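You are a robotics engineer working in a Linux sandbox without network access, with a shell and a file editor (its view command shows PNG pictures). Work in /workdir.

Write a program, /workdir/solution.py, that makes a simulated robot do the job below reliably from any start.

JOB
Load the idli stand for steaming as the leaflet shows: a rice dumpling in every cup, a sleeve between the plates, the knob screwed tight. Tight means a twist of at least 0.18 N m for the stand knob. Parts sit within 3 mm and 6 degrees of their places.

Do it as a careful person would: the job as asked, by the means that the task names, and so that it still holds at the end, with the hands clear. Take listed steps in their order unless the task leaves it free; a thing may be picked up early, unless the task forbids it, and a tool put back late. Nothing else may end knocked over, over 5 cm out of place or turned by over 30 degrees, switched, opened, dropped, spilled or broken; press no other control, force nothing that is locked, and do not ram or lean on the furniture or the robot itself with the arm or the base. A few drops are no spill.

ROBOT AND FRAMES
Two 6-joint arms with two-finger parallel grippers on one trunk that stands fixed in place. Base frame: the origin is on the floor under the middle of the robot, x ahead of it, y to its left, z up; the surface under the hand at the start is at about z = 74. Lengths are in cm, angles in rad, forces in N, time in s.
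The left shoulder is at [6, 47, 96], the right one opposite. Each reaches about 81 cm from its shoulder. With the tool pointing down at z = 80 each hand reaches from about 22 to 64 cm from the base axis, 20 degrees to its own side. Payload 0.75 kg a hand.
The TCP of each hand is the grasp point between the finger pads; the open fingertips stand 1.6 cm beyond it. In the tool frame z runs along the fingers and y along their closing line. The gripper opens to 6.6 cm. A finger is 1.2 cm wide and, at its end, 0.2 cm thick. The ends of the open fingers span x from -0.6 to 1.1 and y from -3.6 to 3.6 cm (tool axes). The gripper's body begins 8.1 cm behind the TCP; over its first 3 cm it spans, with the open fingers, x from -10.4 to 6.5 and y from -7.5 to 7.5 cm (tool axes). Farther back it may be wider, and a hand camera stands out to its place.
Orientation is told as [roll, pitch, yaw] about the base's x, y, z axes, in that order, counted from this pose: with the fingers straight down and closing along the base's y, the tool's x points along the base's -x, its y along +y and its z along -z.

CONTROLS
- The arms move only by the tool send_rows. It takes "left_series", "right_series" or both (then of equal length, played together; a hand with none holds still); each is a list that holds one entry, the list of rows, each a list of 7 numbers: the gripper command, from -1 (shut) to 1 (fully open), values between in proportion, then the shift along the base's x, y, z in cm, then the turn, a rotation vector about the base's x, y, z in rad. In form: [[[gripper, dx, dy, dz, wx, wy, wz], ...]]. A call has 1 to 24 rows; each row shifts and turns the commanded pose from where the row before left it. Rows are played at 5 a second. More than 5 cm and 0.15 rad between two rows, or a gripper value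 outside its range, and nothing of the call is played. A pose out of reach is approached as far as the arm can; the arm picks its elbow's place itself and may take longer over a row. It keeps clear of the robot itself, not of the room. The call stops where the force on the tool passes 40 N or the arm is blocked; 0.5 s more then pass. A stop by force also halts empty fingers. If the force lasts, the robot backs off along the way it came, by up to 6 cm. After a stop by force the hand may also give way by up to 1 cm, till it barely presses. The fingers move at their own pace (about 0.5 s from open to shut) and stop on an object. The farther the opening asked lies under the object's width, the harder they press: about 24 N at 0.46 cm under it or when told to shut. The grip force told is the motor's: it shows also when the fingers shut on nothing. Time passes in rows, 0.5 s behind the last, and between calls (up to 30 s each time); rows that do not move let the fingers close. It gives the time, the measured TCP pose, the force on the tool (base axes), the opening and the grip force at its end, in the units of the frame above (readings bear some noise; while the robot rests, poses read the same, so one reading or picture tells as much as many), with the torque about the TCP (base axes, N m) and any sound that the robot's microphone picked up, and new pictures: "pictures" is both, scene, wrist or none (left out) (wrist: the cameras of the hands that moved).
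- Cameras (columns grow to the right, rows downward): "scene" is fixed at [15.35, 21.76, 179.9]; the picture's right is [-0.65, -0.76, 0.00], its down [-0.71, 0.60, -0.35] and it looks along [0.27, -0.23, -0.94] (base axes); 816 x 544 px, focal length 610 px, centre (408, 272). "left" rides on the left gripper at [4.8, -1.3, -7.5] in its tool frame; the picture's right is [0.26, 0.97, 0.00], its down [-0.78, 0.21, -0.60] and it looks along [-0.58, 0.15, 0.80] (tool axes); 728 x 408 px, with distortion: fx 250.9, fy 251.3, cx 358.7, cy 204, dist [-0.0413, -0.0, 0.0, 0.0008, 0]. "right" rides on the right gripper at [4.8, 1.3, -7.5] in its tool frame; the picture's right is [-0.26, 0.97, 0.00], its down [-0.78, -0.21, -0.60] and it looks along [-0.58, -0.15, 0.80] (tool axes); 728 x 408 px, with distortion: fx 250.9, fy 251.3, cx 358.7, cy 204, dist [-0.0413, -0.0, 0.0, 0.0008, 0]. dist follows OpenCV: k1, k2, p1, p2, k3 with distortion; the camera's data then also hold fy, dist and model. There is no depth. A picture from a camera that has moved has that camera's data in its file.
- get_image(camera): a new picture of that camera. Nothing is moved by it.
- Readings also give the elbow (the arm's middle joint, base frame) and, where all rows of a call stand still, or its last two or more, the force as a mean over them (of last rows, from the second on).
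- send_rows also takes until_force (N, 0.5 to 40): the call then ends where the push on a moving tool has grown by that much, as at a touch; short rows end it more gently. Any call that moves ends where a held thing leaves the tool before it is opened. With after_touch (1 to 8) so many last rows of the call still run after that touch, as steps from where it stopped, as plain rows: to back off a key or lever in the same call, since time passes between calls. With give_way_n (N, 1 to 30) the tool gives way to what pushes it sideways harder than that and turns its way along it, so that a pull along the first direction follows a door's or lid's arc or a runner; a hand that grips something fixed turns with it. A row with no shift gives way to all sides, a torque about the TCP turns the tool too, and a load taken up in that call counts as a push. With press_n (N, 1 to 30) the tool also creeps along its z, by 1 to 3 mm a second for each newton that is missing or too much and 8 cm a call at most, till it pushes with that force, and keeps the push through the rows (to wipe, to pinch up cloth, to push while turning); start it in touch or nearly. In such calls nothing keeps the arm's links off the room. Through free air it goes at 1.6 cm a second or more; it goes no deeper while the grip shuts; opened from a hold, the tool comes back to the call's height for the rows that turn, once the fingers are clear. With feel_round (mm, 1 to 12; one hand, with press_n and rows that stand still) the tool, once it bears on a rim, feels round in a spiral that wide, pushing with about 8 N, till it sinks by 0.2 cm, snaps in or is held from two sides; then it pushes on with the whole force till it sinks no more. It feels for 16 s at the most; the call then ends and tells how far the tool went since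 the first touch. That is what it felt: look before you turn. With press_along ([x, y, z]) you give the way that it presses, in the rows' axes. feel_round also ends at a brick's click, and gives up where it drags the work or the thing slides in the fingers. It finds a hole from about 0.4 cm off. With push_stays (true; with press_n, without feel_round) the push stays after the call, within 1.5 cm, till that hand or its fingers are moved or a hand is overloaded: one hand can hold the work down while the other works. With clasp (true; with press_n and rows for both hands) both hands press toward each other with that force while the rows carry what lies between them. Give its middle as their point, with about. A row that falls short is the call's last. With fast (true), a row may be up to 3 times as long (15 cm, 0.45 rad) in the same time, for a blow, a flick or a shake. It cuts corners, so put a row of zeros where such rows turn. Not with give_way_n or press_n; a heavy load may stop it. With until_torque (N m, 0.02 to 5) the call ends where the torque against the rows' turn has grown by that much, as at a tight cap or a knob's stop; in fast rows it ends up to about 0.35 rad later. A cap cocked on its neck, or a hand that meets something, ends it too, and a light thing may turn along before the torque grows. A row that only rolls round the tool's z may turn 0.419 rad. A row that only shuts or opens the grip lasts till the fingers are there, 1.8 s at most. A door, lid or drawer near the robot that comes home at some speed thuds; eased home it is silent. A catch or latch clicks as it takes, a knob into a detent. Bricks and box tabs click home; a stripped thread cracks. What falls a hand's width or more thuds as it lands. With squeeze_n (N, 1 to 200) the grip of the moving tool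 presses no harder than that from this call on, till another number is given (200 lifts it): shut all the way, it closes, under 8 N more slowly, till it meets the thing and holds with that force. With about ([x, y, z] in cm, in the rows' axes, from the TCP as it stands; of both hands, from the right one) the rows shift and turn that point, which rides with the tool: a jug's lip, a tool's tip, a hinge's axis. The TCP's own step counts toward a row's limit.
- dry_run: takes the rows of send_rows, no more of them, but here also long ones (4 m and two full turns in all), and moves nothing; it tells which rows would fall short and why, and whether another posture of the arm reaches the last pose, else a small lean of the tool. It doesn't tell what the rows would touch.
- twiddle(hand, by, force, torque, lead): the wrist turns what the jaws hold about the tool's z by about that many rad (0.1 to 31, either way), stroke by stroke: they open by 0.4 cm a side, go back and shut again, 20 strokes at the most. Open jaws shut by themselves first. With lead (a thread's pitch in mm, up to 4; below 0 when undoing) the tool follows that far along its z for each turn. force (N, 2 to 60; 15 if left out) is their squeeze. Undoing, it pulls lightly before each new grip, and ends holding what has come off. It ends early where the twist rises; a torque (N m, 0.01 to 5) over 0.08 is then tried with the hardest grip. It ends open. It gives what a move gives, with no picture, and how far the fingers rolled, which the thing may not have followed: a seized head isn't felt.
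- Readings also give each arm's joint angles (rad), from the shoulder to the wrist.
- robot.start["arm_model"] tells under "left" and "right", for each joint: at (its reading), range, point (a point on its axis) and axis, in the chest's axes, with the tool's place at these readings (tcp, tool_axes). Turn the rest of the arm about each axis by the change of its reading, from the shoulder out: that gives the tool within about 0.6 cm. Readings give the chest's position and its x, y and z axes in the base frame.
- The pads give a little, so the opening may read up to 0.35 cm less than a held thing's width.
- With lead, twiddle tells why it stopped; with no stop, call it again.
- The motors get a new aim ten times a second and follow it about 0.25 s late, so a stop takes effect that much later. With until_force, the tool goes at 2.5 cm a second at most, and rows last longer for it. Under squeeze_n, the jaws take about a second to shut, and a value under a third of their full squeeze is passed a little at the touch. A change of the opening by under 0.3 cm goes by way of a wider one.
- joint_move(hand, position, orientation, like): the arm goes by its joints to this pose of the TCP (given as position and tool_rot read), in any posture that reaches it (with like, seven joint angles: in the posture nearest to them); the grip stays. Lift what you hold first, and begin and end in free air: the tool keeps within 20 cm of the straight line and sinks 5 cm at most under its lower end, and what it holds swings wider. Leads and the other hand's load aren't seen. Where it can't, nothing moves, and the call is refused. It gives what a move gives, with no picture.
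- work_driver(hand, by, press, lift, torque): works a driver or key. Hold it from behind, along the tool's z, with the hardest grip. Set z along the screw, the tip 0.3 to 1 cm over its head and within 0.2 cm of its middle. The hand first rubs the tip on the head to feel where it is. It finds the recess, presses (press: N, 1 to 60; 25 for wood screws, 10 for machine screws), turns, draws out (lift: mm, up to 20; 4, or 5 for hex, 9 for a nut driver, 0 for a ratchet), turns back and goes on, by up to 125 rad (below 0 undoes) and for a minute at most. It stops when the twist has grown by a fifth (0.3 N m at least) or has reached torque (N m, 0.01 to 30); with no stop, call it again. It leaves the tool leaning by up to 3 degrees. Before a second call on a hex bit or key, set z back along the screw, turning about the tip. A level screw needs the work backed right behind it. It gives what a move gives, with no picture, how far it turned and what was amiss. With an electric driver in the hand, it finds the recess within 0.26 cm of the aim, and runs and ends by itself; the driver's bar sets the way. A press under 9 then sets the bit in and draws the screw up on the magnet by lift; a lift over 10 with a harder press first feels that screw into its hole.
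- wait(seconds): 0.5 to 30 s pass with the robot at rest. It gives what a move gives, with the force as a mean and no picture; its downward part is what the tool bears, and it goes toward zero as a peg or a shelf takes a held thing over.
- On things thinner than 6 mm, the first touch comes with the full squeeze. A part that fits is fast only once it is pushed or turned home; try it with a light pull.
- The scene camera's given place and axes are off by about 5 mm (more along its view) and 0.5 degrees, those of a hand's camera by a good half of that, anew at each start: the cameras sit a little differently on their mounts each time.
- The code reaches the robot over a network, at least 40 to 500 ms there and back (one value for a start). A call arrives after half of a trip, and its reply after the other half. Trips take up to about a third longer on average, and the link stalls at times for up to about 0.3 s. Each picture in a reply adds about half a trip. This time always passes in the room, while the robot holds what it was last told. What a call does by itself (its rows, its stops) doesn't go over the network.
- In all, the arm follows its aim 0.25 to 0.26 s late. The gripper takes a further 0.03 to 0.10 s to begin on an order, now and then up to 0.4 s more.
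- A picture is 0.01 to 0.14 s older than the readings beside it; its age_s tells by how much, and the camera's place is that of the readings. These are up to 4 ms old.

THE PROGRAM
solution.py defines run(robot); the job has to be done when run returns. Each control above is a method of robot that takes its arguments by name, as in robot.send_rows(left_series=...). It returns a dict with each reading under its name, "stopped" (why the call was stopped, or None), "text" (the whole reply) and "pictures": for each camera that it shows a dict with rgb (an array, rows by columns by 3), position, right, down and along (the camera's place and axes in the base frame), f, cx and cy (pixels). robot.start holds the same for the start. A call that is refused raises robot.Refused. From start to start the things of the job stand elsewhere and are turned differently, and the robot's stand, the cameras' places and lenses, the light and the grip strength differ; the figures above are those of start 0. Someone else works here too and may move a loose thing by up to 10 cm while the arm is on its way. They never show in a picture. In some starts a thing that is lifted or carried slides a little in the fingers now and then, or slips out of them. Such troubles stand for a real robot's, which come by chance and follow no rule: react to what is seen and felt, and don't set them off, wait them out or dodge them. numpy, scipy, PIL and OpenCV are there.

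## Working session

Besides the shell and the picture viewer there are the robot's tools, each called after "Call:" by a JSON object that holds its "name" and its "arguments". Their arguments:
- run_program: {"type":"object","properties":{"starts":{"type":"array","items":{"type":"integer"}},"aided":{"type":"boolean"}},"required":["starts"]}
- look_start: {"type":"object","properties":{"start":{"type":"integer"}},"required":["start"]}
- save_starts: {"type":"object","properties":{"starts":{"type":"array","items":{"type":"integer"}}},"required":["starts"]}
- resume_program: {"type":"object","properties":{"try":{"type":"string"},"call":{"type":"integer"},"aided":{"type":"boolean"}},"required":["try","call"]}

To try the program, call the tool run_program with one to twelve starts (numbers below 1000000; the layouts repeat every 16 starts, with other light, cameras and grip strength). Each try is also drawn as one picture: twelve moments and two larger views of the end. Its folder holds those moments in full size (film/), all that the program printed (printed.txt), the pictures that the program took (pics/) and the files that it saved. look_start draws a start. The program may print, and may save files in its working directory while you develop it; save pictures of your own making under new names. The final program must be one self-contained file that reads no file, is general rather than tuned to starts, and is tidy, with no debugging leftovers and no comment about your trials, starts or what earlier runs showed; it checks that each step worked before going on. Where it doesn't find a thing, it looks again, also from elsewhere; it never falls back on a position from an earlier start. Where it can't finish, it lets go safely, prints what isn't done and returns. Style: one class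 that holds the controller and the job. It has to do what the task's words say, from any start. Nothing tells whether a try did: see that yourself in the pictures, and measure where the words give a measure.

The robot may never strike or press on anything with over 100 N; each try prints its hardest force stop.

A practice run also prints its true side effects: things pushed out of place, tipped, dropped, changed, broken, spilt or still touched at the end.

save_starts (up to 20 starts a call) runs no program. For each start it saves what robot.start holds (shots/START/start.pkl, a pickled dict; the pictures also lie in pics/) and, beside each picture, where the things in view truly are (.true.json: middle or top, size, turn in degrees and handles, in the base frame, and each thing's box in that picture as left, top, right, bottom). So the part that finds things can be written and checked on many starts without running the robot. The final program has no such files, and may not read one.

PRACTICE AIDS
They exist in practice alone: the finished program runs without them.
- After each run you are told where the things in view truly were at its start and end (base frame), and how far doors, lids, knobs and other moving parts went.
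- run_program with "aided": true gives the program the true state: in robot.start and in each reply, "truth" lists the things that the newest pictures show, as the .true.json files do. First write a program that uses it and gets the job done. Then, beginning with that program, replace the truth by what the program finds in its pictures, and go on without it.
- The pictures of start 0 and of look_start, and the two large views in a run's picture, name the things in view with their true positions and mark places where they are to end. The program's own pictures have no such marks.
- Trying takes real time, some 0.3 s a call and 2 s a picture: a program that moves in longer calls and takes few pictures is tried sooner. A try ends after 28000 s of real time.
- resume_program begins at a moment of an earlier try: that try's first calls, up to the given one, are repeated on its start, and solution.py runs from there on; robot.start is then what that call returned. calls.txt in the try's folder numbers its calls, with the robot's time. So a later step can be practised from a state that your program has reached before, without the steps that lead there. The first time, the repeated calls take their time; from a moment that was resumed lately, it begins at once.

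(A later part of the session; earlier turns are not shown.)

```bash
cd /workdir && ls && wc -l src/* && cat src/a_base.py && cat mk.sh
```

```text
dev
mk.sh
pics
runs
shots
solution.py
src
src_v1
src_v2
start0
  342 src/a_base.py
  133 src/b_find.py
  219 src/c_arm.py
  216 src/d_ctl.py
  520 src/e_job.py
 1430 total
"""Loads the idli stand as its leaflet shows: three plates, each filled with four dumplings,
the middle one staggered, a sleeve between each two, and the knob screwed tight on top.

Lengths are in cm and angles in rad. A part's place is the middle of its foot.
"""
import itertools
import math
from types import SimpleNamespace as Record

import cv2
import numpy as np
from scipy.ndimage import gaussian_filter1d, map_coordinates
from scipy.optimize import least_squares

deg = math.radians
TAU = 2 * math.pi
EYE, UP = np.eye(3), np.array([0.0, 0.0, 1.0])
DOWN, MIRROR = np.diag([-1.0, 1.0, -1.0]), np.diag([1.0, -1.0, 1.0])

# The table and the parts.
TABLE, BOARD = 74.0, 74.9
BASE_RADIUS, COLLAR_TOP, ROD_RADIUS, ROD_TOP = 6.2, 1.8, 0.4, 16.3
PLATE_RADIUS, BEAD, DECK, HUB_RADIUS, HUB_TOP, CUP_RADIUS, CUP_CIRCLE = 7.66, 0.2, 1.41, 1.09, 3.2, 2.53, 4.5
DUMPLING_RADIUS, DUMPLING_HALF, DUMPLING_MIDDLE, CUP_FLOOR = 1.88, 1.79, 1.58, 0.25
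SLEEVE_RADIUS, SLEEVE_TOP = 1.1, 1.8
KNOB_RADIUS, KNOB_STEM, KNOB_NECK, KNOB_TOP = 1.55, 1.0, 1.75, 3.0
THREAD, THREAD_RADIUS, PITCH, TIGHT = 1.3, 0.35, 0.125, 0.28

# The arms: link lengths, joint friction as a dead band, and sag under their own weight.
UPPER_ARM, FOREARM, HAND, ELBOW_BEND = math.hypot(30, 6), 30.0, 20.0, math.atan2(6, 30)
DEAD_BAND = np.array([2.3, 19.0, 8.5, 2.3, 3.3, 3.5]) * 1e-3
SAG = np.array([[0, 14, 0, 0, 0, 0], [0, 14, 6, 0, 0, 0], [0, 7, -4, 10, 15, 0]]).T * 1e-3
YIELD = np.array([0, 0.5, 0.5, 1.0, 1.0, 0]) * 1e-4
OPEN, HOVER, DROP, STROKE = 6.6, 4.5, 0.9, 2.7

# The stand is loaded where both arms reach it well.
SITE = np.array([31.0, -2.0, TABLE])

# The table and the robot's platform, as wide posts (x, y, radius, top, rounding).
FURNITURE = [(0, 0, 200, TABLE, 0), (-1e4, 0, 1e4 + 19.5, 82.5, 0)]


# ---------------------------------------------------------------- geometry

def vec(*values):
    return np.array(values, float)


def norm(v):
    return float(np.linalg.norm(v))


def wrap(angle, period=TAU):
    return (angle + period / 2) % period - period / 2


def rot(vector):
    return cv2.Rodrigues(np.array(vector, float))[0]


def rotvec(R):
    axis = vec(R[2, 1] - R[1, 2], R[0, 2] - R[2, 0], R[1, 0] - R[0, 1]) / 2
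    sine = norm(axis)
    return axis if sine < 1e-9 else axis * math.atan2(sine, (np.trace(R) - 1) / 2) / sine


def ry(angle):
    c, s = math.cos(angle), math.sin(angle)
    return np.array([[c, 0, s], [0, 1, 0], [-s, 0, c]])


def rz(angle):
    c, s = math.cos(angle), math.sin(angle)
    return np.array([[c, -s, 0], [s, c, 0], [0, 0, 1]])


def bearing(v):
    return math.atan2(v[1], v[0])


def heading(angle):
    return vec(math.cos(angle), math.sin(angle), 0)


def apart(a, b):
    """The level distance between two places."""
    return math.hypot(a[0] - b[0], a[1] - b[1])


def attitude(yaw, tilt):
    """Tool axes with the fingers raised by tilt from straight down, toward the bearing yaw."""
    return rz(yaw) @ ry(-tilt) @ DOWN


# ---------------------------------------------------------------- kinematics

def links(q):
    """The frames of turret, upper arm, forearm and tool of a right arm."""
    turret = rz(q[0])
    fore = turret @ ry(q[1] + q[2])
    return turret, turret @ ry(q[1] + ELBOW_BEND), fore, fore @ rz(q[3]) @ ry(q[4]) @ rz(q[5])


def forward(arm, q):
    _, upper, fore, tool = links(q)
    p = UPPER_ARM * upper[:, 2] + FOREARM * fore[:, 2] + HAND * tool[:, 2]
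    return arm.shoulder + arm.side @ p, arm.side @ tool @ arm.side


def inverse(arm, p, R):
    """The joint angles for a tool pose, elbow up; None where it is out of reach."""
    R = arm.side @ R @ arm.side
    wrist = arm.side @ (p - arm.shoulder) - HAND * R[:, 2]
    cosine = (wrist @ wrist - UPPER_ARM ** 2 - FOREARM ** 2) / (2 * UPPER_ARM * FOREARM)
    if abs(cosine) > 1:
        return None
    elbow = math.acos(cosine)
    lift = (math.atan2(math.hypot(wrist[0], wrist[1]), wrist[2])
            - math.atan2(FOREARM * math.sin(elbow), UPPER_ARM + FOREARM * cosine))
    W = (rz(bearing(wrist)) @ ry(lift + elbow)).T @ R
    return vec(bearing(wrist), lift - ELBOW_BEND, elbow + ELBOW_BEND, math.atan2(W[1, 2], W[0, 2]),
               math.acos(np.clip(W[2, 2], -1, 1)), math.atan2(W[2, 1], -W[2, 0]))


def levers(q):
    """For each joint, the torque arm of a unit weight at the end of each unit link."""
    turret, upper, fore, tool = links(q)
    axes = np.array([UP, turret[:, 1], turret[:, 1], fore[:, 2], fore @ rz(q[3])[:, 1], tool[:, 2]])
    table = np.zeros((6, 3))
    for column, (link, joints) in enumerate(((upper[:, 2], 2), (fore[:, 2], 3), (tool[:, 2], 6))):
        table[:joints, column] = axes[:joints, 0] * link[1] - axes[:joints, 1] * link[0]
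    return table


# ---------------------------------------------------------------- outlines of the parts
# An outline takes the camera's place in the part's frame; it gives edge points and tangents.

def ring(radius, z, count, at=(0, 0), middle=0.0, span=TAU):
    a = middle + span * ((np.arange(count) + 0.5) / count - 0.5)
    return (np.c_[at[0] + radius * np.cos(a), at[1] + radius * np.sin(a), np.full(count, z)],
            np.c_[-np.sin(a), np.cos(a), np.zeros(count)])


def flanks(radius, low, high, count, eye):
    spread = math.acos(min(1.0, radius / max(math.hypot(eye[0], eye[1]), 1e-6)))
    z = np.linspace(low, high, count)[:, None] * UP
    return (np.vstack([radius * heading(bearing(eye) + s * spread) + z for s in (1, -1)]),
            np.tile(UP, (2 * count, 1)))


def near_arc(radius, z, count, eye):
    return ring(radius, z, count, middle=bearing(eye), span=deg(160))


def join(*pieces):
    return np.vstack([p[0] for p in pieces]), np.vstack([p[1] for p in pieces])


def cup_places():
    return [CUP_CIRCLE * heading(k * TAU / 4) for k in range(4)]


def rim_outline(eye):
    """The outer edge of a plate's rolled rim."""
    points, tangents = ring(PLATE_RADIUS - BEAD, DECK - 0.04, 96)
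    out = np.cross(tangents, points - eye)
    out *= np.sign((out * points)[:, :2].sum(1, keepdims=True)) / np.linalg.norm(out, axis=1, keepdims=True)
    return points + BEAD * out, tangents


def plate_outline(eye):
    inner_rim = [ring(PLATE_RADIUS - BEAD + 0.02, DECK, 64)] if norm(eye) < 16 else []
    return join(rim_outline(eye), *inner_rim, ring(HUB_RADIUS - 0.04, HUB_TOP, 24),
                *[ring(CUP_RADIUS, DECK, 28, cup) for cup in cup_places()])


def dumpling_outline(eye):
    size = vec(DUMPLING_RADIUS, DUMPLING_RADIUS, DUMPLING_HALF)
    e = (eye - DUMPLING_MIDDLE * UP) / size
    far = max(norm(e), 1.01)
    e = e / norm(e)
    u = np.cross(e, vec(0.31, 0.53, 0.11))
    u /= norm(u)
    v = np.cross(e, u)
    t = np.arange(40)[:, None] * TAU / 40
    edge = e / far + math.sqrt(1 - far ** -2) * (u * np.cos(t) + v * np.sin(t))
    return edge * size + DUMPLING_MIDDLE * UP, (v * np.cos(t) - u * np.sin(t)) * size


def sleeve_outline(eye):
    return join(ring(SLEEVE_RADIUS, SLEEVE_TOP, 32), flanks(SLEEVE_RADIUS, 0.2, SLEEVE_TOP - 0.2, 6, eye),
                near_arc(SLEEVE_RADIUS, 0, 12, eye))


def knob_outline(eye):
    return join(ring(KNOB_RADIUS, KNOB_TOP, 20, middle=bearing(-eye), span=deg(180)),
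                flanks(KNOB_RADIUS, KNOB_NECK, KNOB_TOP, 5, eye), near_arc(KNOB_RADIUS, KNOB_NECK, 12, eye),
                flanks(KNOB_STEM, 0.1, 0.8, 3, eye), near_arc(KNOB_STEM, 0, 8, eye))


def stand_outline(eye):
    return join(ring(BASE_RADIUS, 0.4, 72), flanks(ROD_RADIUS, COLLAR_TOP + 0.5, ROD_TOP - 0.3, 20, eye))


def finger_outline(eye):
    """The inner, end and outer edges of both open fingers, in the tool's frame."""
    corners = np.array([(-1.785, 0.45, -3.0), (-0.145, 0, 1.505), (0.85, 0.03, 1.595), (1.425, 1.535, -1.5)])
    fingers = [(corners + [0, OPEN / 2, 0]) * [1, s, 1] for s in (1, -1)]
    return join(*[(np.linspace(a, b, count + 2)[1:-1], np.tile((b - a) / norm(b - a), (count, 1)))
                  for finger in fingers for a, b, count in zip(finger, finger[1:], (14, 6, 12))])


# ---------------------------------------------------------------- pictures

def camera_axes(picture):
    u, _, vt = np.linalg.svd(np.array([picture["right"], picture["down"], picture["along"]], float))
    return u @ vt


def make_view(picture, position, axes):
    """A picture with its camera (axes as rows), prepared for finding edges."""
    lab = cv2.cvtColor(picture["rgb"].astype(np.float32) / 255, cv2.COLOR_RGB2Lab)
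    return Record(position=position, axes=axes, tensors={},
                  focal=vec(picture["f"], picture.get("fy", picture["f"])),
                  centre=vec(picture["cx"], picture["cy"]) - 0.5,
                  lens=np.array(picture.get("dist", np.zeros(5)), float),
                  lab=cv2.GaussianBlur(lab * np.float32([1, 1.6, 1.6]), (0, 0), 0.6),
                  hidden=np.zeros(lab.shape[:2], np.uint8))


def project(view, points):
    local = (points - view.position) @ view.axes.T
    x = local[..., :2] / np.maximum(local[..., 2:], 1e-3)
    r2, k = np.minimum((x * x).sum(-1, keepdims=True), 5.0), view.lens
    bent = x * (1 + r2 * (k[0] + r2 * (k[1] + r2 * k[4])))
    bent += 2 * x * (x[..., :1] * k[3] + x[..., 1:] * k[2]) + r2 * k[[3, 2]]
    return bent * view.focal + view.centre


def hide(view, bodies, margin=3):
    """The view without the pixels that these convex bodies (sets of points) cover."""
    hidden = view.hidden.copy()
    for body in bodies:
        body = body[(body - view.position) @ view.axes[2] > 0.5]
        if len(body) > 2:
            hull = cv2.convexHull(project(view, body).clip(-3000, 3000).round().astype(np.int32))
            cv2.fillConvexPoly(hidden, hull, 1)
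            cv2.polylines(hidden, [hull], True, 1, 2 * margin)
    return Record(**{**vars(view), "hidden": hidden})


def visible(view, pixels):
    rows, columns = view.hidden.shape
    u = np.clip(pixels[..., 0], 0, columns - 1).astype(int)
    v = np.clip(pixels[..., 1], 0, rows - 1).astype(int)
    return (u > 1) & (u < columns - 2) & (v > 1) & (v < rows - 2) & (view.hidden[v, u] == 0)


def sample(image, pixels):
    pixels = pixels.astype(np.float32)
    return cv2.remap(image, pixels[..., 0], pixels[..., 1], cv2.INTER_LINEAR, borderMode=cv2.BORDER_REPLICATE)


def trace(view, outline, place, axes):
    """An outline's points (from the part's place), their pixels, and its normals in the picture."""
    points, tangents = outline(axes.T @ (view.position - place))
    points = points @ axes.T
    pixels = project(view, place + points)
    along = project(view, place + points + 0.01 * tangents @ axes.T) - pixels
    along /= np.linalg.norm(along, axis=1, keepdims=True) + 1e-12
    return points, pixels, along[:, ::-1] * [1, -1]


def edge_score(view, pixels, normals, blur):
    """From 0 to 1: how well each row of pixels lies on edges that run across the normals."""
    if blur not in view.tensors:
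        smooth = cv2.GaussianBlur(view.lab, (0, 0), blur)
        gx, gy = (cv2.Sobel(smooth, -1, dx, 1 - dx, scale=blur / 8) for dx in (1, 0))
        view.tensors[blur] = np.dstack([(gx * gx).sum(2), (gx * gy).sum(2), (gy * gy).sum(2)])
    t, (nx, ny) = sample(view.tensors[blur], pixels), normals.T
    across = np.maximum(nx * nx * t[..., 0] + 2 * nx * ny * t[..., 1] + ny * ny * t[..., 2], 0)
    along = np.maximum(t[..., 0] + t[..., 2] - across, 0)
    strength, seen = np.maximum(np.sqrt(across) - 1.5 * np.sqrt(along), 0), visible(view, pixels)
    return (seen * strength / (strength + 1.5)).sum(-1) / np.maximum(seen.sum(-1), 0.6 * len(normals))


def scan(view, outline, place, axes, reach, height=0.0):
    """Scores a grid of places around a guess; gives the places, their scores and the grid's step."""
    points, _, normals = trace(view, outline, place, axes)
    scale = view.focal[0] / norm(place - view.position)
    step = max(2 / scale, reach / 16)
    level, upright = (np.arange(-round(r / step), round(r / step) + 1) * step for r in (reach, height))
    places = place + np.stack(np.meshgrid(level, level, upright), -1).reshape(-1, 3)
    blur, skip = round(np.clip(1.4 * step * scale, 2, 8)) / 2, max(1, len(points) // 90)
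    return places, edge_score(view, project(view, places[:, None] + points[::skip]), normals[::skip], blur), step


def peaks(places, scores, spacing, count):
    found = []
    while len(found) < count and scores.max() > 0:
        best = int(np.argmax(scores))
        found.append(places[best])
        scores = np.where(np.linalg.norm(places - places[best], axis=1) < spacing, 0, scores)
    return found


def nearest_edges(view, pixels, normals, width):
    """Each pixel's offset along its normal to the best edge within width, and that edge's weight."""
    steps = np.arange(-width - 1, width + 1.01, 0.5)
    line, along = pixels[:, None] + steps[:, None] * normals[:, None], normals[:, None, ::-1] * [-1, 1]
    profile = sum(sample(view.lab, line + k * along) for k in (-1, 0, 1)) / 3
    slope, steps = np.linalg.norm(profile[:, 2:] - profile[:, :-2], axis=2), steps[2:-2]
    is_peak = (slope[:, 1:-1] >= slope[:, :-2]) & (slope[:, 1:-1] >= slope[:, 2:])
    best = np.argmax(np.sqrt(slope[:, 1:-1]) * is_peak * np.exp(-0.5 * (steps / width) ** 2), 1)
    row = np.arange(len(best))
    a, b, c = (slope[row, best + k] for k in range(3))
    offset = steps[best] + 0.25 * np.clip((a - c) / np.minimum(a - 2 * b + c, -1e-6), -1, 1)
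    return offset, visible(view, pixels) * is_peak[row, best] * b * b / (b * b + 4)


def fit(view, outline, place, axes, doubt, widths=(5, 3, 2, 2), start=None):
    """Fits an outline to the picture's edges. doubt: how far off the guess may be, in three
    shifts and three turns. The result's quality is the share of the visible outline on edges."""
    doubt = np.maximum(np.array(doubt, float), 1e-6)
    change = np.zeros(6) if start is None else np.r_[start - place, 0, 0, 0]
    for width in widths:
        at = place + change[:3]
        points, pixels, normals = trace(view, outline, at, rot(change[3:]) @ axes)
        offset, weight = nearest_edges(view, pixels, normals, width)
        motions = list(EYE) + [np.cross(axis, points) for axis in EYE]
        J = np.stack([((project(view, at + points + 1e-3 * m) - pixels) * normals).sum(1)
                      for m in motions], 1) * 1e3 * doubt
        step = np.zeros(6)
        for _ in range(5):
            w = weight / (1 + ((offset - J @ step) / (0.3 * width)) ** 2) ** 2
            H = J.T @ (J * w[:, None]) + np.eye(6)
            step = np.linalg.solve(H, J.T @ (w * offset) - change / doubt)
        change = change + step * doubt
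    seen = visible(view, pixels)
    return Record(place=place + change[:3], axes=rot(change[3:]) @ axes, seen=seen.mean(),
                  quality=(weight * (np.abs(offset - J @ step) < 0.9)).sum() / max(seen.sum(), 0.3 * len(seen)),
                  cov=np.linalg.inv(H) * np.outer(doubt, doubt))
#!/bin/bash
# usage: mk.sh experiment.py [state.pkl]
cd /workdir
cat src/[a-y]_*.py dev/dbg.py > solution.py
if [ -n "$2" ]; then python3 -c "import base64,sys;print('BLOB=base64.b64decode(%r)'%base64.b64encode(open('$2','rb').read()))" >> solution.py; fi
cat $1 >> solution.py
python3 -c "import solution"
```

```bash
cd /workdir && cat src/b_find.py
```

```text
# ---------------------------------------------------------------- finding the parts

def top_colour(view, part, place):
    """Lightness and colourfulness of a part's upper face, and the lightness around it."""
    face, around = (sample(view.lab, project(view, place + ring(*r, 24)[0])[None])[0]
                    for r in (part.face, (1.25 * part.radius + 0.3, part.face[1])))
    light, a, b = np.median(face, axis=0)
    return light, math.hypot(a, b) / (light + 16), np.median(around[:, 0])


def looks_white(light, colour, around):
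    return light > 35 and colour < 0.6 and light > 0.9 * around


def looks_steel(light, colour, around):
    return light > 15 and colour < 0.5


def looks_black(light, colour, around):
    return light < 0.7 * around


def rim_balls(radius, z, size):
    return np.c_[ring(radius - size, z, 16)[0], np.full(16, size)]


# face: a ring on the upper side; least: the fit's quality that counts; balls and posts: the shape for
# keeping clear; grasp and width: where it is held and how wide it is there; squeeze and weight in N.
STAND = Record(name="stand", count=1, outline=stand_outline, rough=stand_outline, radius=BASE_RADIUS,
               face=(4.5, 0.4), looks=looks_steel, least=0.5, balls=rim_balls(BASE_RADIUS, 0.5, 0.5),
               posts=[(BASE_RADIUS, 0.6, 0), (ROD_RADIUS, ROD_TOP, 0)],
               grasp=12.5, width=2 * ROD_RADIUS, squeeze=200, weight=4.5)
PLATE = Record(name="plate", count=3, outline=plate_outline, rough=rim_outline, radius=PLATE_RADIUS,
               face=(7.3, DECK), looks=looks_steel, least=0.45, balls=rim_balls(PLATE_RADIUS, 1.0, 1.0),
               posts=[(PLATE_RADIUS, DECK, 0), (HUB_RADIUS, HUB_TOP, 0)],
               grasp=2.75, width=2 * HUB_RADIUS, squeeze=200, weight=1.0)
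DUMPLING = Record(name="dumpling", count=12, outline=dumpling_outline, rough=dumpling_outline,
                  radius=DUMPLING_RADIUS, face=(0.7, 2.2), looks=looks_white, least=0.55,
                  balls=np.array([[0, 0, 1.7, 1.8]]), posts=[(0, DUMPLING_MIDDLE, 1.85)],
                  grasp=1.8, width=3.7, squeeze=5, weight=0.25)
SLEEVE = Record(name="sleeve", count=2, outline=sleeve_outline, rough=sleeve_outline, radius=SLEEVE_RADIUS,
                face=(0.85, SLEEVE_TOP), looks=looks_steel, least=0.5, balls=np.array([[0, 0, 1.1, 1.1]]),
                posts=[(SLEEVE_RADIUS, SLEEVE_TOP, 0)], grasp=1.25, width=2 * SLEEVE_RADIUS, squeeze=200, weight=0.3)
KNOB = Record(name="knob", count=1, outline=knob_outline, rough=knob_outline, radius=KNOB_RADIUS,
              face=(0.8, KNOB_TOP), looks=looks_black, least=0.4, balls=np.array([[0, 0, 1.5, 1.5]]),
              posts=[(KNOB_RADIUS, KNOB_TOP, 0)], grasp=2.3, width=2 * KNOB_RADIUS, squeeze=200, weight=0.2)


def make_thing(part, place, axes=EYE):
    """A part that stands upright at a place."""
    return Record(part=part, place=np.array(place, float), axes=rz(bearing(axes[:, 0])))


def hulls_of(thing):
    """Convex bodies around a thing, for masking it in pictures."""
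    if thing.part is DUMPLING:
        return ball_hulls([np.r_[thing.place + DUMPLING_MIDDLE * UP, DUMPLING_RADIUS]])
    return [thing.place + np.vstack([ring(radius, z, 24)[0] for z in (0, top)]) @ thing.axes.T
            for radius, top, _ in thing.part.posts]


def ball_hulls(balls):
    corners = np.array([c for c in itertools.product((-1, 0, 1), repeat=3) if any(c)], float)
    corners /= np.linalg.norm(corners, axis=1, keepdims=True)
    return [ball[:3] + 1.1 * ball[3] * corners for ball in balls]


def refine(view, part, guess, start, doubt, axes=None):
    """Fits a part from a rough start. A plate's turn is searched for unless axes are given."""
    if part is PLATE and axes is None:
        rim = fit(view, rim_outline, guess, EYE, doubt, start=start)
        yaws = np.arange(30) * TAU / 120
        traces = [trace(view, plate_outline, rim.place, rz(yaw)) for yaw in yaws]
        axes = rz(yaws[np.argmax([edge_score(view, t[1][None], t[2], 1.5)[0] for t in traces])])
        start = rim.place
    found = fit(view, part.outline, guess, EYE if axes is None else axes, doubt, start=start)
    found.part = part
    found.sure = found.quality > part.least and found.seen > 0.3 and part.looks(*top_colour(view, part, found.place))
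    return found


def locate(view, part, guess, reach, height=0.15, lean=0.01, axes=None, lenient=False):
    """The part nearest in looks to what is expected within reach of the guess, or None."""
    places, scores, step = scan(view, part.rough if axes is None else part.outline, guess,
                                EYE if axes is None else axes, reach, height)
    doubt = [reach, reach, height, lean, lean, 0.1 * (part is PLATE)]
    found = [refine(view, part, guess, start, doubt, axes) for start in peaks(places, scores, 3 * step, 3)]
    found = [f for f in found if f.sure or lenient and f.quality > 0.8 * part.least and f.seen > 0.3]
    return max(found, key=lambda f: f.quality, default=None)


def locate_rod(view, foot, low):
    """The top of the stand's rod, by its two flanks above the height low; None if they are unseen."""
    side, step = heading(bearing(foot - view.position) + TAU / 4), 0.025
    depths, across = np.arange(0.2, min(ROD_TOP - low - 0.2, 6), 0.1), np.arange(-80, 81) * step
    pixels = project(view, foot + (ROD_TOP - depths)[:, None, None] * UP + across[:, None] * side)
    pixel = norm(foot + ROD_TOP * UP - view.position) / view.focal[0] / step
    strip = gaussian_filter1d(cv2.blur(sample(view.lab, pixels), (1, 5)), 0.5 * pixel, axis=1, order=1)
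    slope, seen = pixel * np.linalg.norm(strip, axis=2), 1.0 * visible(view, pixels)
    edges = seen * slope / (slope + gaussian_filter1d(slope, 3 * pixel, axis=1) + 0.5)
    offsets, radius = across[28:-28], np.where(depths < THREAD, THREAD_RADIUS, ROD_RADIUS)
    scores = np.ones(len(offsets))
    for flank in (offsets[:, None] - radius, offsets[:, None] + radius):
        at = np.broadcast_arrays(np.arange(len(depths)), (flank - across[0]) / step)
        found, rows = (map_coordinates(image, at, order=1).sum(1) for image in (edges, seen))
        scores *= np.sqrt(found / np.maximum(rows, 15))
    best = int(np.argmax(scores))
    if scores[best] < 0.47:
        return None
    return Record(place=foot + ROD_TOP * UP + offsets[best] * side, quality=scores[best])


def survey(view, part, level):
    """All parts of one kind that a picture shows at about this level within the arms' reach."""
    places, scores = [], []
    for x, y in itertools.product(np.arange(20, 76, 6.0), np.arange(-60, 67, 6.0)):
        tile = vec(x, y, level)
        near = (tile - view.position) @ view.axes[2] > 6
        if near and visible(view, project(view, tile + ring(3, 0, 8)[0])).any():
            grid, score, _ = scan(view, part.rough, tile, EYE, 3.1)
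            places.append(grid)
            scores.append(score)
    if not places:
        return []
    starts = peaks(np.vstack(places), np.concatenate(scores), 0.7 * part.radius, 40 if part.radius < 3 else 10)
    doubt = [1, 1, 0.5, 0.01, 0.01, 0.1 * (part is PLATE)]
    found = []
    for f in sorted((refine(view, part, p, p, doubt) for p in starts), key=lambda f: -f.quality):
        if f.sure and f.seen > 0.6 and all(apart(f.place, g.place) > 1.7 * part.radius for g in found):
            found.append(f)
    return found
```

```bash
cd /workdir && cat src/c_arm.py src/d_ctl.py
```

```text
# ---------------------------------------------------------------- the arms

def make_arm(start, name):
    """An arm's model. error holds its six joint offsets and its camera's shift and turn."""
    model, picture = start["arm_model"][name], start["pictures"][name]
    arm = Record(name=name, sign=1 if name == "left" else -1, side=MIRROR if name == "left" else EYE,
                 shoulder=np.round(start["chest position"], 1) + model["point"][1],
                 limits=np.delete(model["range"], 2, 0).T, error=np.zeros(12),
                 sliding=np.zeros(6), bias=np.zeros(6), load=0.0, opening=OPEN, held=None, gripped=0.0, adrift=True)
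    read(arm, start)
    arm.command = arm.q
    arm.lens_place, arm.lens_axes = arm.R.T @ (picture["position"] - arm.p), camera_axes(picture) @ arm.R
    arm.lens_shift, arm.lens_doubt = measure_mount(make_view(picture, arm.lens_place, arm.lens_axes))
    return arm


def measure_mount(view):
    """How far a hand's camera sits off its told place, by its view of the fingers, and how surely."""
    places, scores, step = scan(view, finger_outline, np.zeros(3), EYE, 0.9, 0.9)
    best = max((fit(view, finger_outline, np.zeros(3), EYE, [0.3] * 3 + [deg(0.3)] * 3, (5, 4, 3, 2, 2), start)
                for start in peaks(places, scores, 3 * step, 4)), key=lambda f: f.quality)
    if best.quality < 0.6:
        return np.zeros(3), 0.3
    return best.axes.T @ (view.position - best.place) - view.position, 0.06


def read(arm, reply):
    roll, pitch, yaw = reply[arm.name + "_tool_rot"]
    told = np.delete(reply[arm.name + "_joint angles"], 2)
    finer = inverse(arm, vec(*reply[arm.name + "_position"]), rz(yaw) @ ry(pitch) @ rot([roll, 0, 0]) @ DOWN)
    set_joints(arm, finer if finer is not None and np.abs(finer - told).max() < 0.01 else told)
    arm.width = reply[arm.name + "_grip_width"]


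def set_joints(arm, q):
    arm.q = q
    arm.p, arm.R = forward(arm, q + arm.error[:6])


def camera_pose(arm, q, error):
    p, R = forward(arm, q + error[:6])
    return p + R @ (arm.lens_place + arm.lens_shift + error[6:9]), arm.lens_axes @ (R @ rot(error[9:])).T


def joints_for(arm, p, R):
    """The joint readings at which the tool truly has this pose; None if that is awkward."""
    q = inverse(arm, p, R)
    if q is None:
        return None
    q = q - arm.error[:6]
    inside = (q > arm.limits[0] + 0.1).all() and (q < arm.limits[1] - [0.1, 0, 0.1, 0.1, 0.1, 0.1]).all()
    return q if inside and q[2] > ELBOW_BEND + 0.3 and q[4] > 0.15 else None


def droop(arm, q):
    """How far the joints' aims must lie beyond q to hold the arm and its load there."""
    table = levers(q)
    return (table * SAG).sum(1) + arm.load * YIELD * (table @ [UPPER_ARM, FOREARM, HAND])


def grasp_point(thing, R):
    """Where the tool stands when it holds a thing near the fingers' ends with this attitude."""
    pinch = vec(0, 0, 0.7) if R[2, 2] < -0.995 else vec(0.3, 0, 0.4 if thing.part is STAND else 0.9)
    return thing.place + thing.part.grasp * UP - R @ pinch


def in_hand(arm):
    """The held thing where it is now."""
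    return Record(part=arm.held.part, place=arm.p + arm.R @ arm.held.offset, axes=arm.R @ arm.held.turn)


def hold(arm, thing):
    """Notes how a thing sits in the hand."""
    arm.held = Record(part=thing.part, offset=arm.R.T @ (thing.place - arm.p), turn=arm.R.T @ thing.axes)
    arm.load = thing.part.weight


def finger_hulls(arm):
    """Convex bodies around the two fingers, for masking them in pictures."""
    blade = [(-0.4, 0, 1.6), (0.95, 0, 1.6), (-0.4, 0.25, 1.6), (0.95, 0.25, 1.6),
             (1.65, 0, -2.1), (1.65, 1.8, -2.1), (-1.3, 0, -3.8), (-1.3, 2.0, -3.8)]
    root = [(x, y, z) for x, z in ((1.6, -2.1), (2.55, -3.5), (2.6, -5.0), (-1.3, -3.8), (-2.0, -8), (2.0, -8))
            for y in (0, 2.5)]
    return [arm.p + ((np.array(body) + [0, arm.width / 2, 0]) * [1, s, 1]) @ arm.R.T
            for body in (blade, root) for s in (1, -1)]


def arm_balls(arm, q, opening=None):
    """Balls (x, y, z, radius) that fill the hand, the forearm and what the hand holds."""
    half = (opening or arm.width) / 2
    finger = [(-0.1, 0.15, 1.35, 0.25), (0.6, 0.15, 1.35, 0.25), (-0.2, 0.35, 0.2, 0.45), (0.7, 0.35, 0.2, 0.45),
              (-0.3, 0.65, -1.2, 0.7), (0.8, 0.65, -1.2, 0.7), (-0.5, 0.9, -2.6, 0.9), (1.2, 0.9, -2.6, 0.9),
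              (-1.0, 1.1, -4.5, 1.2), (2.0, 1.1, -4.3, 1.2)]
    balls = [(x, s * (half + y), z, r) for x, y, z, r in finger for s in (1, -1)]
    balls += [(0, y, -8.3, 1.9) for y in (-6, -4, -2, 0, 2, 4, 6)] + [(0, 0, -z, 3.2) for z in (11.5, 14, 17, 20)]
    balls += [(5.4, -1.3 * arm.sign, -7.8, 1.3), (3.2, -arm.sign, -8.4, 0.8), (-4.5, 0, -12.3, 0.8)]
    balls += [(x, y, -11.5, 1.8) for x in (-7.3, -9.0) for y in (-1, 1)]
    balls = np.array(balls, float)
    if arm.held:
        load = arm.held.part.balls.copy()
        load[:, :3] = arm.held.offset + load[:, :3] @ arm.held.turn.T
        balls = np.vstack([balls, load])
    p, R = forward(arm, q + arm.error[:6])
    balls[:, :3] = p + balls[:, :3] @ R.T
    back = arm.side @ links(q + arm.error[:6])[2][:, 2]
    return np.vstack([balls, [np.r_[p - HAND * R[:, 2] - d * back, 3.2] for d in range(4, 31, 4)]])


def gap_to_posts(balls, posts):
    """The least gap between balls and upright posts (x, y, radius, top, rounding)."""
    out = np.linalg.norm(balls[:, None, :2] - posts[:, :2], axis=2) - posts[:, 2]
    over = balls[:, 2:3] - posts[:, 3]
    gaps = np.hypot(np.maximum(out, 0), np.maximum(over, 0)) + np.minimum(np.maximum(out, over), 0)
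    return float((gaps - posts[:, 4] - balls[:, 3:]).min(initial=99))


def gap_to_balls(balls, others):
    return float((np.linalg.norm(balls[:, None, :3] - others[:, :3], axis=2) - balls[:, 3:] - others[:, 3]).min())


def segment(arm, start, end, jointwise=False):
    """Closely spaced joint readings from one set to another, straight in space or in the joints."""
    (p0, R0), (p1, R1) = (forward(arm, q + arm.error[:6]) for q in (start, end))
    count = int(max(norm(p1 - p0) / 1.5, np.abs(end - start).max() / 0.08)) + 1
    shares = np.arange(1, count + 1) / count
    if jointwise or np.abs(end - start).max() < 0.05:
        return [start + (end - start) * s for s in shares]
    turn = rotvec(R1 @ R0.T)
    path = [joints_for(arm, p0 + (p1 - p0) * s, rot(turn * s) @ R0) for s in shares[:-1]] + [end]
    if any(q is None for q in path) or np.abs(np.diff([start] + path, axis=0)).max() > 0.3:
        return None
    return path


def timed(arm, path, speed):
    """The path as one point for each row, eased at both ends."""
    path = np.array([arm.q] + list(path))
    poses = [forward(arm, q) for q in path]
    times = np.cumsum([0] + [
        max(norm(p1 - p0) / speed, norm(rotvec(R1 @ R0.T)) / 0.58, np.abs(dq).max() / 0.9, 1e-6)
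        for (p0, R0), (p1, R1), dq in zip(poses, poses[1:], np.diff(path, axis=0))])
    count = int(times[-1] * 5 * 1.22) + 1
    s = np.arange(1, count + 1) / count
    s = 0.55 * s + 0.45 * s * s * (3 - 2 * s)
    return list(np.array([np.interp(s * times[-1], times, column) for column in path.T]).T)


def solve_errors(arms, marks, sightings):
    """Joint offsets and camera errors that best explain the sightings of marks of known height.

    A sighting holds a camera (an arm and its joints, or the scene camera's told pose), the
    marks' numbers, their places in the camera's frame and a weight matrix for each."""
    doubt = [np.r_[np.radians([1.5, 1, 1, 3.5, 2, 2.5]), [arm.lens_doubt] * 3, [deg(0.3)] * 3] for arm in arms]
    doubt = np.r_[doubt[0], doubt[1], 0.5, 0.5, 0.8, [deg(0.5)] * 3, np.full(2 * len(marks), 2.0)]

    def unpack(x):
        x = x * doubt
        return x[:24].reshape(2, 12), x[24:30], marks + np.c_[x[30:].reshape(-1, 2), np.zeros(len(marks))]

    def misfit(x):
        errors, scene_error, places = unpack(x)
        rows = [x]
        for s in sightings:
            if s.arm is None:
                position, axes = s.position + scene_error[:3], s.axes @ rot(scene_error[3:]).T
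            else:
                position, axes = camera_pose(s.arm, s.q, errors[int(s.arm is arms[1])])
            wrong = np.einsum("nij,nj->ni", s.weights, (places[s.numbers] - position) @ axes.T - s.places)
            rows.append((wrong / (1 + (wrong ** 2).sum(1, keepdims=True) / 9) ** 0.35).ravel())
        return np.concatenate(rows)

    return unpack(least_squares(misfit, np.zeros(len(doubt)), max_nfev=10).x)


def marks_of(thing):
    """The points by which a plate or a dumpling serves for calibration."""
    if thing.part is PLATE:
        return thing.place + (np.array(cup_places()) + DECK * UP) @ thing.axes.T
    return thing.place[None] + DUMPLING_MIDDLE * UP


def sight(view, things, pivot):
    """Finds known things in the picture of a camera that may be turned by degrees about pivot."""
    def together(eye):
        pieces = [(t, *t.part.outline(t.axes.T @ (eye + pivot - t.place))) for t in things]
        return join(*[(p @ t.axes.T + t.place - pivot, d @ t.axes.T) for t, p, d in pieces])

    points, pixels, normals = trace(view, together, pivot, EYE)
    use = np.flatnonzero(visible(view, pixels))
    if len(use) < 60:
        return {}
    use = use[::len(use) // 150 + 1]
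    turns = np.array([rot(w) for w in deg(1) * np.mgrid[-7:8, -7:8, -7:8].reshape(3, -1).T])
    scores = edge_score(view, project(view, pivot + points[use] @ turns.transpose(0, 2, 1)), normals[use], 3.0)
    whole = max((fit(view, together, pivot, turns[i], [0.8] * 3 + [0.04] * 3, (9, 7, 5, 4, 3, 2, 2))
                 for i in np.argsort(-scores)[:6]), key=lambda f: f.quality)
    found = {}
    for number, t in enumerate(things):
        place = whole.place + whole.axes @ (t.place - pivot)
        f = refine(view, t.part, place, place, [1, 1, 1] + [0.03 * (t.part is PLATE)] * 3, whole.axes @ t.axes)
        if f.sure and f.seen > 0.6:
            found[number] = f
    return found


def make_sighting(view, found, first_mark, arm=None):
    numbers, places, weights = [], [], []
    for number, f in found.items():
        for k, mark in enumerate(marks_of(f)):
            local = view.axes @ (mark - view.position)
            by_size = local * 0.5 * norm(local) / (view.focal[0] * f.part.radius)
            cov = view.axes @ f.cov[:3, :3] @ view.axes.T + np.outer(by_size, by_size) + 0.06 ** 2 * EYE
            numbers.append(first_mark[number] + k)
            places.append(local)
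            weights.append(np.linalg.cholesky(np.linalg.inv(cov)).T)
    return Record(arm=arm, q=arm and arm.q, position=view.position, axes=view.axes,
                  numbers=numbers, places=np.array(places), weights=np.array(weights))


class IdliLoader:
    """The controller of both arms, and the job."""

    def __init__(self, robot):
        self.robot = robot
        self.arms = self.left, self.right = make_arm(robot.start, "left"), make_arm(robot.start, "right")
        self.scene_error = np.zeros(6)
        self.loose = []  # the stand and the parts that lie about, as last seen
        self.misses = []  # what was taken for a part and not found from close by
        self.stack = []  # the parts on the stand, in their order
        self.tight = False

    # ------------------------------------------------------------ moving

    def call(self, control, **arguments):
        reply = getattr(self.robot, control)(**arguments)
        for arm in self.arms:
            read(arm, reply)
        return reply

    def other(self, arm):
        return self.arms[arm is self.arms[0]]

    def send(self, arm, steps, **options):
        """Plays steps (a shift and a turn each); gives the last reply."""
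        rows = [[2 * arm.opening / OPEN - 1, *map(float, step)] for step in steps]
        for first in range(0, len(rows), 24):
            reply = self.call("send_rows", **{arm.name + "_series": [rows[first:first + 24]]}, **options)
            if reply["stopped"]:
                break
        return reply

    def play(self, arm, path, speed, learn=True, relax=False):
        """Follows a path of joint readings, aiming past friction and sag. True unless it was stopped."""
        before, previous, aims = arm.q, arm.q, []
        for q in timed(arm, path, speed):
            arm.sliding = np.where(np.abs(q - previous) > 4e-4, np.sign(q - previous), arm.sliding)
            aims.append(q + droop(arm, q) + arm.bias + DEAD_BAND * arm.sliding)
            previous = q
        if relax:
            aims += [aims[-1]] * 2 + [aims[-1] - DEAD_BAND * arm.sliding]
        steps, (p0, R0) = [], forward(arm, arm.command)
        for aim in aims:
            p1, R1 = forward(arm, aim)
            step = np.r_[p1 - p0, rotvec(R1 @ R0.T)]
            count = int(max(norm(step[:3]) / 4.9, norm(step[3:]) / 0.148)) + 1
            steps += [step / count] * count
            p0, R0 = p1, R1
        reply = self.send(arm, steps)
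        if reply["stopped"] or "out of reach" in reply["text"]:
            arm.command, arm.sliding, arm.adrift = arm.q, np.zeros(6), True
            return False
        arm.command = aims[-1]
        if learn:
            far = np.abs(previous - before).max() > 0.1
            arm.bias = arm.bias + (0.9 if far else 0.6) * np.abs(arm.sliding) * (previous - arm.q)
        if relax:
            arm.sliding = np.zeros(6)
        return True

    def jump(self, arm, q):
        """Goes to joint readings by the robot's own way, which also makes the arm's aim known."""
        aim = q + droop(arm, q)
        p, R = forward(arm, aim)
        M = R @ DOWN
        self.call("joint_move", hand=arm.name, position=p.tolist(), like=np.insert(aim, 2, 0).tolist(),
                  orientation=[math.atan2(M[2, 1], M[2, 2]), -math.asin(M[2, 0]), bearing(M[:, 0])])
        arm.command, arm.sliding, arm.bias, arm.adrift = aim, np.zeros(6), np.zeros(6), False

    def follow(self, arm, path, speed, **options):
        if not self.play(arm, path, speed, **options):
            raise RuntimeError(f"the {arm.name} arm was stopped")
        if arm.held and arm.width < 0.78 * arm.gripped:
            raise RuntimeError(f"the {arm.held.part.name} slipped out of the fingers")

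    def move(self, arm, p, R, speed=8.0, within=None, tries=4, **options):
        """Goes straight to a pose nearby and, with within, corrects till it is that near."""
        goal = joints_for(arm, p, R)
        if goal is None:
            raise RuntimeError("a pose is out of reach")
        for _ in range(tries):
            self.follow(arm, segment(arm, arm.q, goal) or segment(arm, arm.q, goal, jointwise=True), speed, **options)
            if within is None or norm(arm.p - p) < within:
                break

    def posts(self, but=None):
        things = [t for t in self.loose + self.stack if t is not but]
        return np.array(FURNITURE + [(*t.place[:2], radius, t.place[2] + top, rounding)
                                     for t in things for radius, top, rounding in t.part.posts])

    def gaps(self, arm, path):
        """For each set of joint readings, how far the arm stays from the parts and the other arm."""
        posts, others = self.posts(), arm_balls(self.other(arm), self.other(arm).q)
        return np.array([min(gap_to_posts(b, posts), gap_to_balls(b, others) - 1.5)
                         for b in (arm_balls(arm, q) for q in path)])

    def route(self, arm, p, R):
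        """The lowest clear way to a pose: straight, or up, across and down. None if there is none."""
        goal = joints_for(arm, p, R)
        if goal is None or self.gaps(arm, [goal])[0] < -0.2:
            return None
        ends, wanted = [(arm.p, arm.R), (p, R)], self.gaps(arm, [arm.q, goal])
        swerves = [np.zeros(3)] + [d * heading(k * TAU / 8) for d in (5, 10) for k in range(8)]
        detours = itertools.product(swerves, np.arange(max(arm.p[2], p[2]), 112, 2.5))
        best, least = None, -0.5
        for detour in [None, *detours]:
            corners = [arm.q, goal]
            if detour:
                corners[1:1] = [self.above(arm, at + detour[0], axes, detour[1]) for at, axes in ends]
            if any(q is None for q in corners):
                continue
            path = []
            for start, end in zip(corners, corners[1:]):
                straight = segment(arm, start, end) if arm.held or np.abs(end - start).max() < 0.6 else None
                path += straight or segment(arm, start, end, jointwise=True)
            places = np.array([forward(arm, q + arm.error[:6])[0] for q in path])
            needed = np.min([gap - 0.2 + 0.25 * np.linalg.norm(places - end[0], axis=1)
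                             for gap, end in zip(wanted, ends)], axis=0).clip(max=2.0)
            spare = (self.gaps(arm, path) - needed).min()
            if spare >= 0:
                return path
            if spare > least:
                best, least = path, spare
        return best

    def above(self, arm, p, R, height):
        """Joint readings for a pose raised to a height, drawn in as far as the reach demands."""
        inward = heading(bearing(arm.shoulder - p))
        options = (joints_for(arm, vec(p[0], p[1], height) + d * inward, R) for d in range(0, 9))
        return next((q for q in options if q is not None), None)

    def travel(self, arm, p, R):
        path = self.route(arm, p, R)
        if path is None:
            raise RuntimeError(f"the {arm.name} arm finds no clear way")
        self.follow(arm, path, 13.0 if arm.held else 19.0)

    def rest_pose(self, arm):
        yaw = -arm.sign * deg(55)
        return arm.shoulder + 27 * heading(yaw) + 5 * UP, attitude(yaw, 0)

    def park(self, arm):
        if norm(arm.p - self.rest_pose(arm)[0]) > 3:
            self.travel(arm, *self.rest_pose(arm))

    def roll(self, arm, angle, rate=0.4, **options):
        """Turns the wrist's last joint to an angle; gives why it was stopped, if it was."""
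        turn = forward(arm, arm.command)[1][:, 2] * (angle - arm.command[5])
        count = int(norm(turn) / (min(rate, 0.14) if arm.adrift else rate)) + 1
        stopped = self.send(arm, [np.r_[0, 0, 0, turn / count]] * count, **options)["stopped"]
        arm.command = arm.q if stopped else np.r_[arm.command[:5], angle]
        arm.adrift = arm.adrift or bool(stopped)
        return stopped

    def grip(self, arm, opening, **options):
        arm.opening = opening
        self.send(arm, [np.zeros(6)], **options)

    # ------------------------------------------------------------ looking

    def look(self, arm):
        """A picture of the hand's camera, with the fingers and the other hand masked."""
        picture = self.robot.get_image(camera=arm.name)["pictures"][arm.name]
        R = camera_axes(picture).T @ arm.lens_axes
        q = inverse(arm, picture["position"] - R @ arm.lens_place, R)
        if q is not None and np.abs(q - arm.q).max() < 0.05:
            set_joints(arm, q)
        view, other = make_view(picture, *camera_pose(arm, arm.q, arm.error)), self.other(arm)
        return hide(view, finger_hulls(arm) + ball_hulls(arm_balls(other, other.q)[20:39]))

    def overview(self):
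        picture = self.robot.get_image(camera="scene")["pictures"]["scene"]
        view = make_view(picture, picture["position"] + self.scene_error[:3],
                         camera_axes(picture) @ rot(self.scene_error[3:]).T)
        return hide(view, [hull for arm in self.arms for hull in ball_hulls(arm_balls(arm, arm.q))])

    def vantage(self, arm, target, turn, tilt, distance):
        """A pose whose tool axis points at the target, turned away from the arm's own bearing."""
        R = attitude(bearing(target - arm.shoulder) + turn, tilt)
        return target - distance * R[:, 2], R

    def views(self, arm, target, tilt, distance, turns):
        """Pictures of a target from those of these sides (in degrees) that the hand can get to."""
        for turn in turns:
            path = self.route(arm, *self.vantage(arm, target, deg(turn), deg(tilt), distance))
            if path is not None:
                self.follow(arm, path, 19.0, relax=True)
                yield self.look(arm)

    def calibrate(self):
        """Finds each arm's joint offsets and each camera's error from the plates and dumplings."""
        view = self.overview()
        found = [f for f in survey(view, PLATE, BOARD) + survey(view, DUMPLING, BOARD) if f.quality > 0.62]
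        things = [make_thing(f.part, (*f.place[:2], BOARD), f.axes) for f in found]
        first = np.cumsum([0] + [len(marks_of(t)) for t in things])
        marks = np.vstack([marks_of(t) for t in things])
        sightings = [make_sighting(view, dict(enumerate(found)), first)]
        self.loose = list(things)
        self.note(view, [STAND])
        for arm in self.arms:
            target = np.mean([t.place for t in things if apart(t.place, arm.shoulder) < 60], axis=0)
            for turn, tilt, distance in ((0, 5, 18), (-45, 38, 15), (-65, 8, 16), (65, 8, 16), (45, 38, 15)):
                self.travel(arm, *self.vantage(arm, target + 2 * UP, deg(turn), deg(tilt), distance))
                view = self.look(arm)
                seen = sight(view, things, arm.p)
                if seen:
                    sightings.append(make_sighting(view, seen, first, arm))
                    errors, self.scene_error, places = solve_errors(self.arms, marks, sightings)
                    for each, error in zip(self.arms, errors):
                        each.error = error
                        set_joints(each, each.q)
                    for t, a, b in zip(things, first, first[1:]):
                        t.place[:2] = places[a:b, :2].mean(0)
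            self.park(arm)
```

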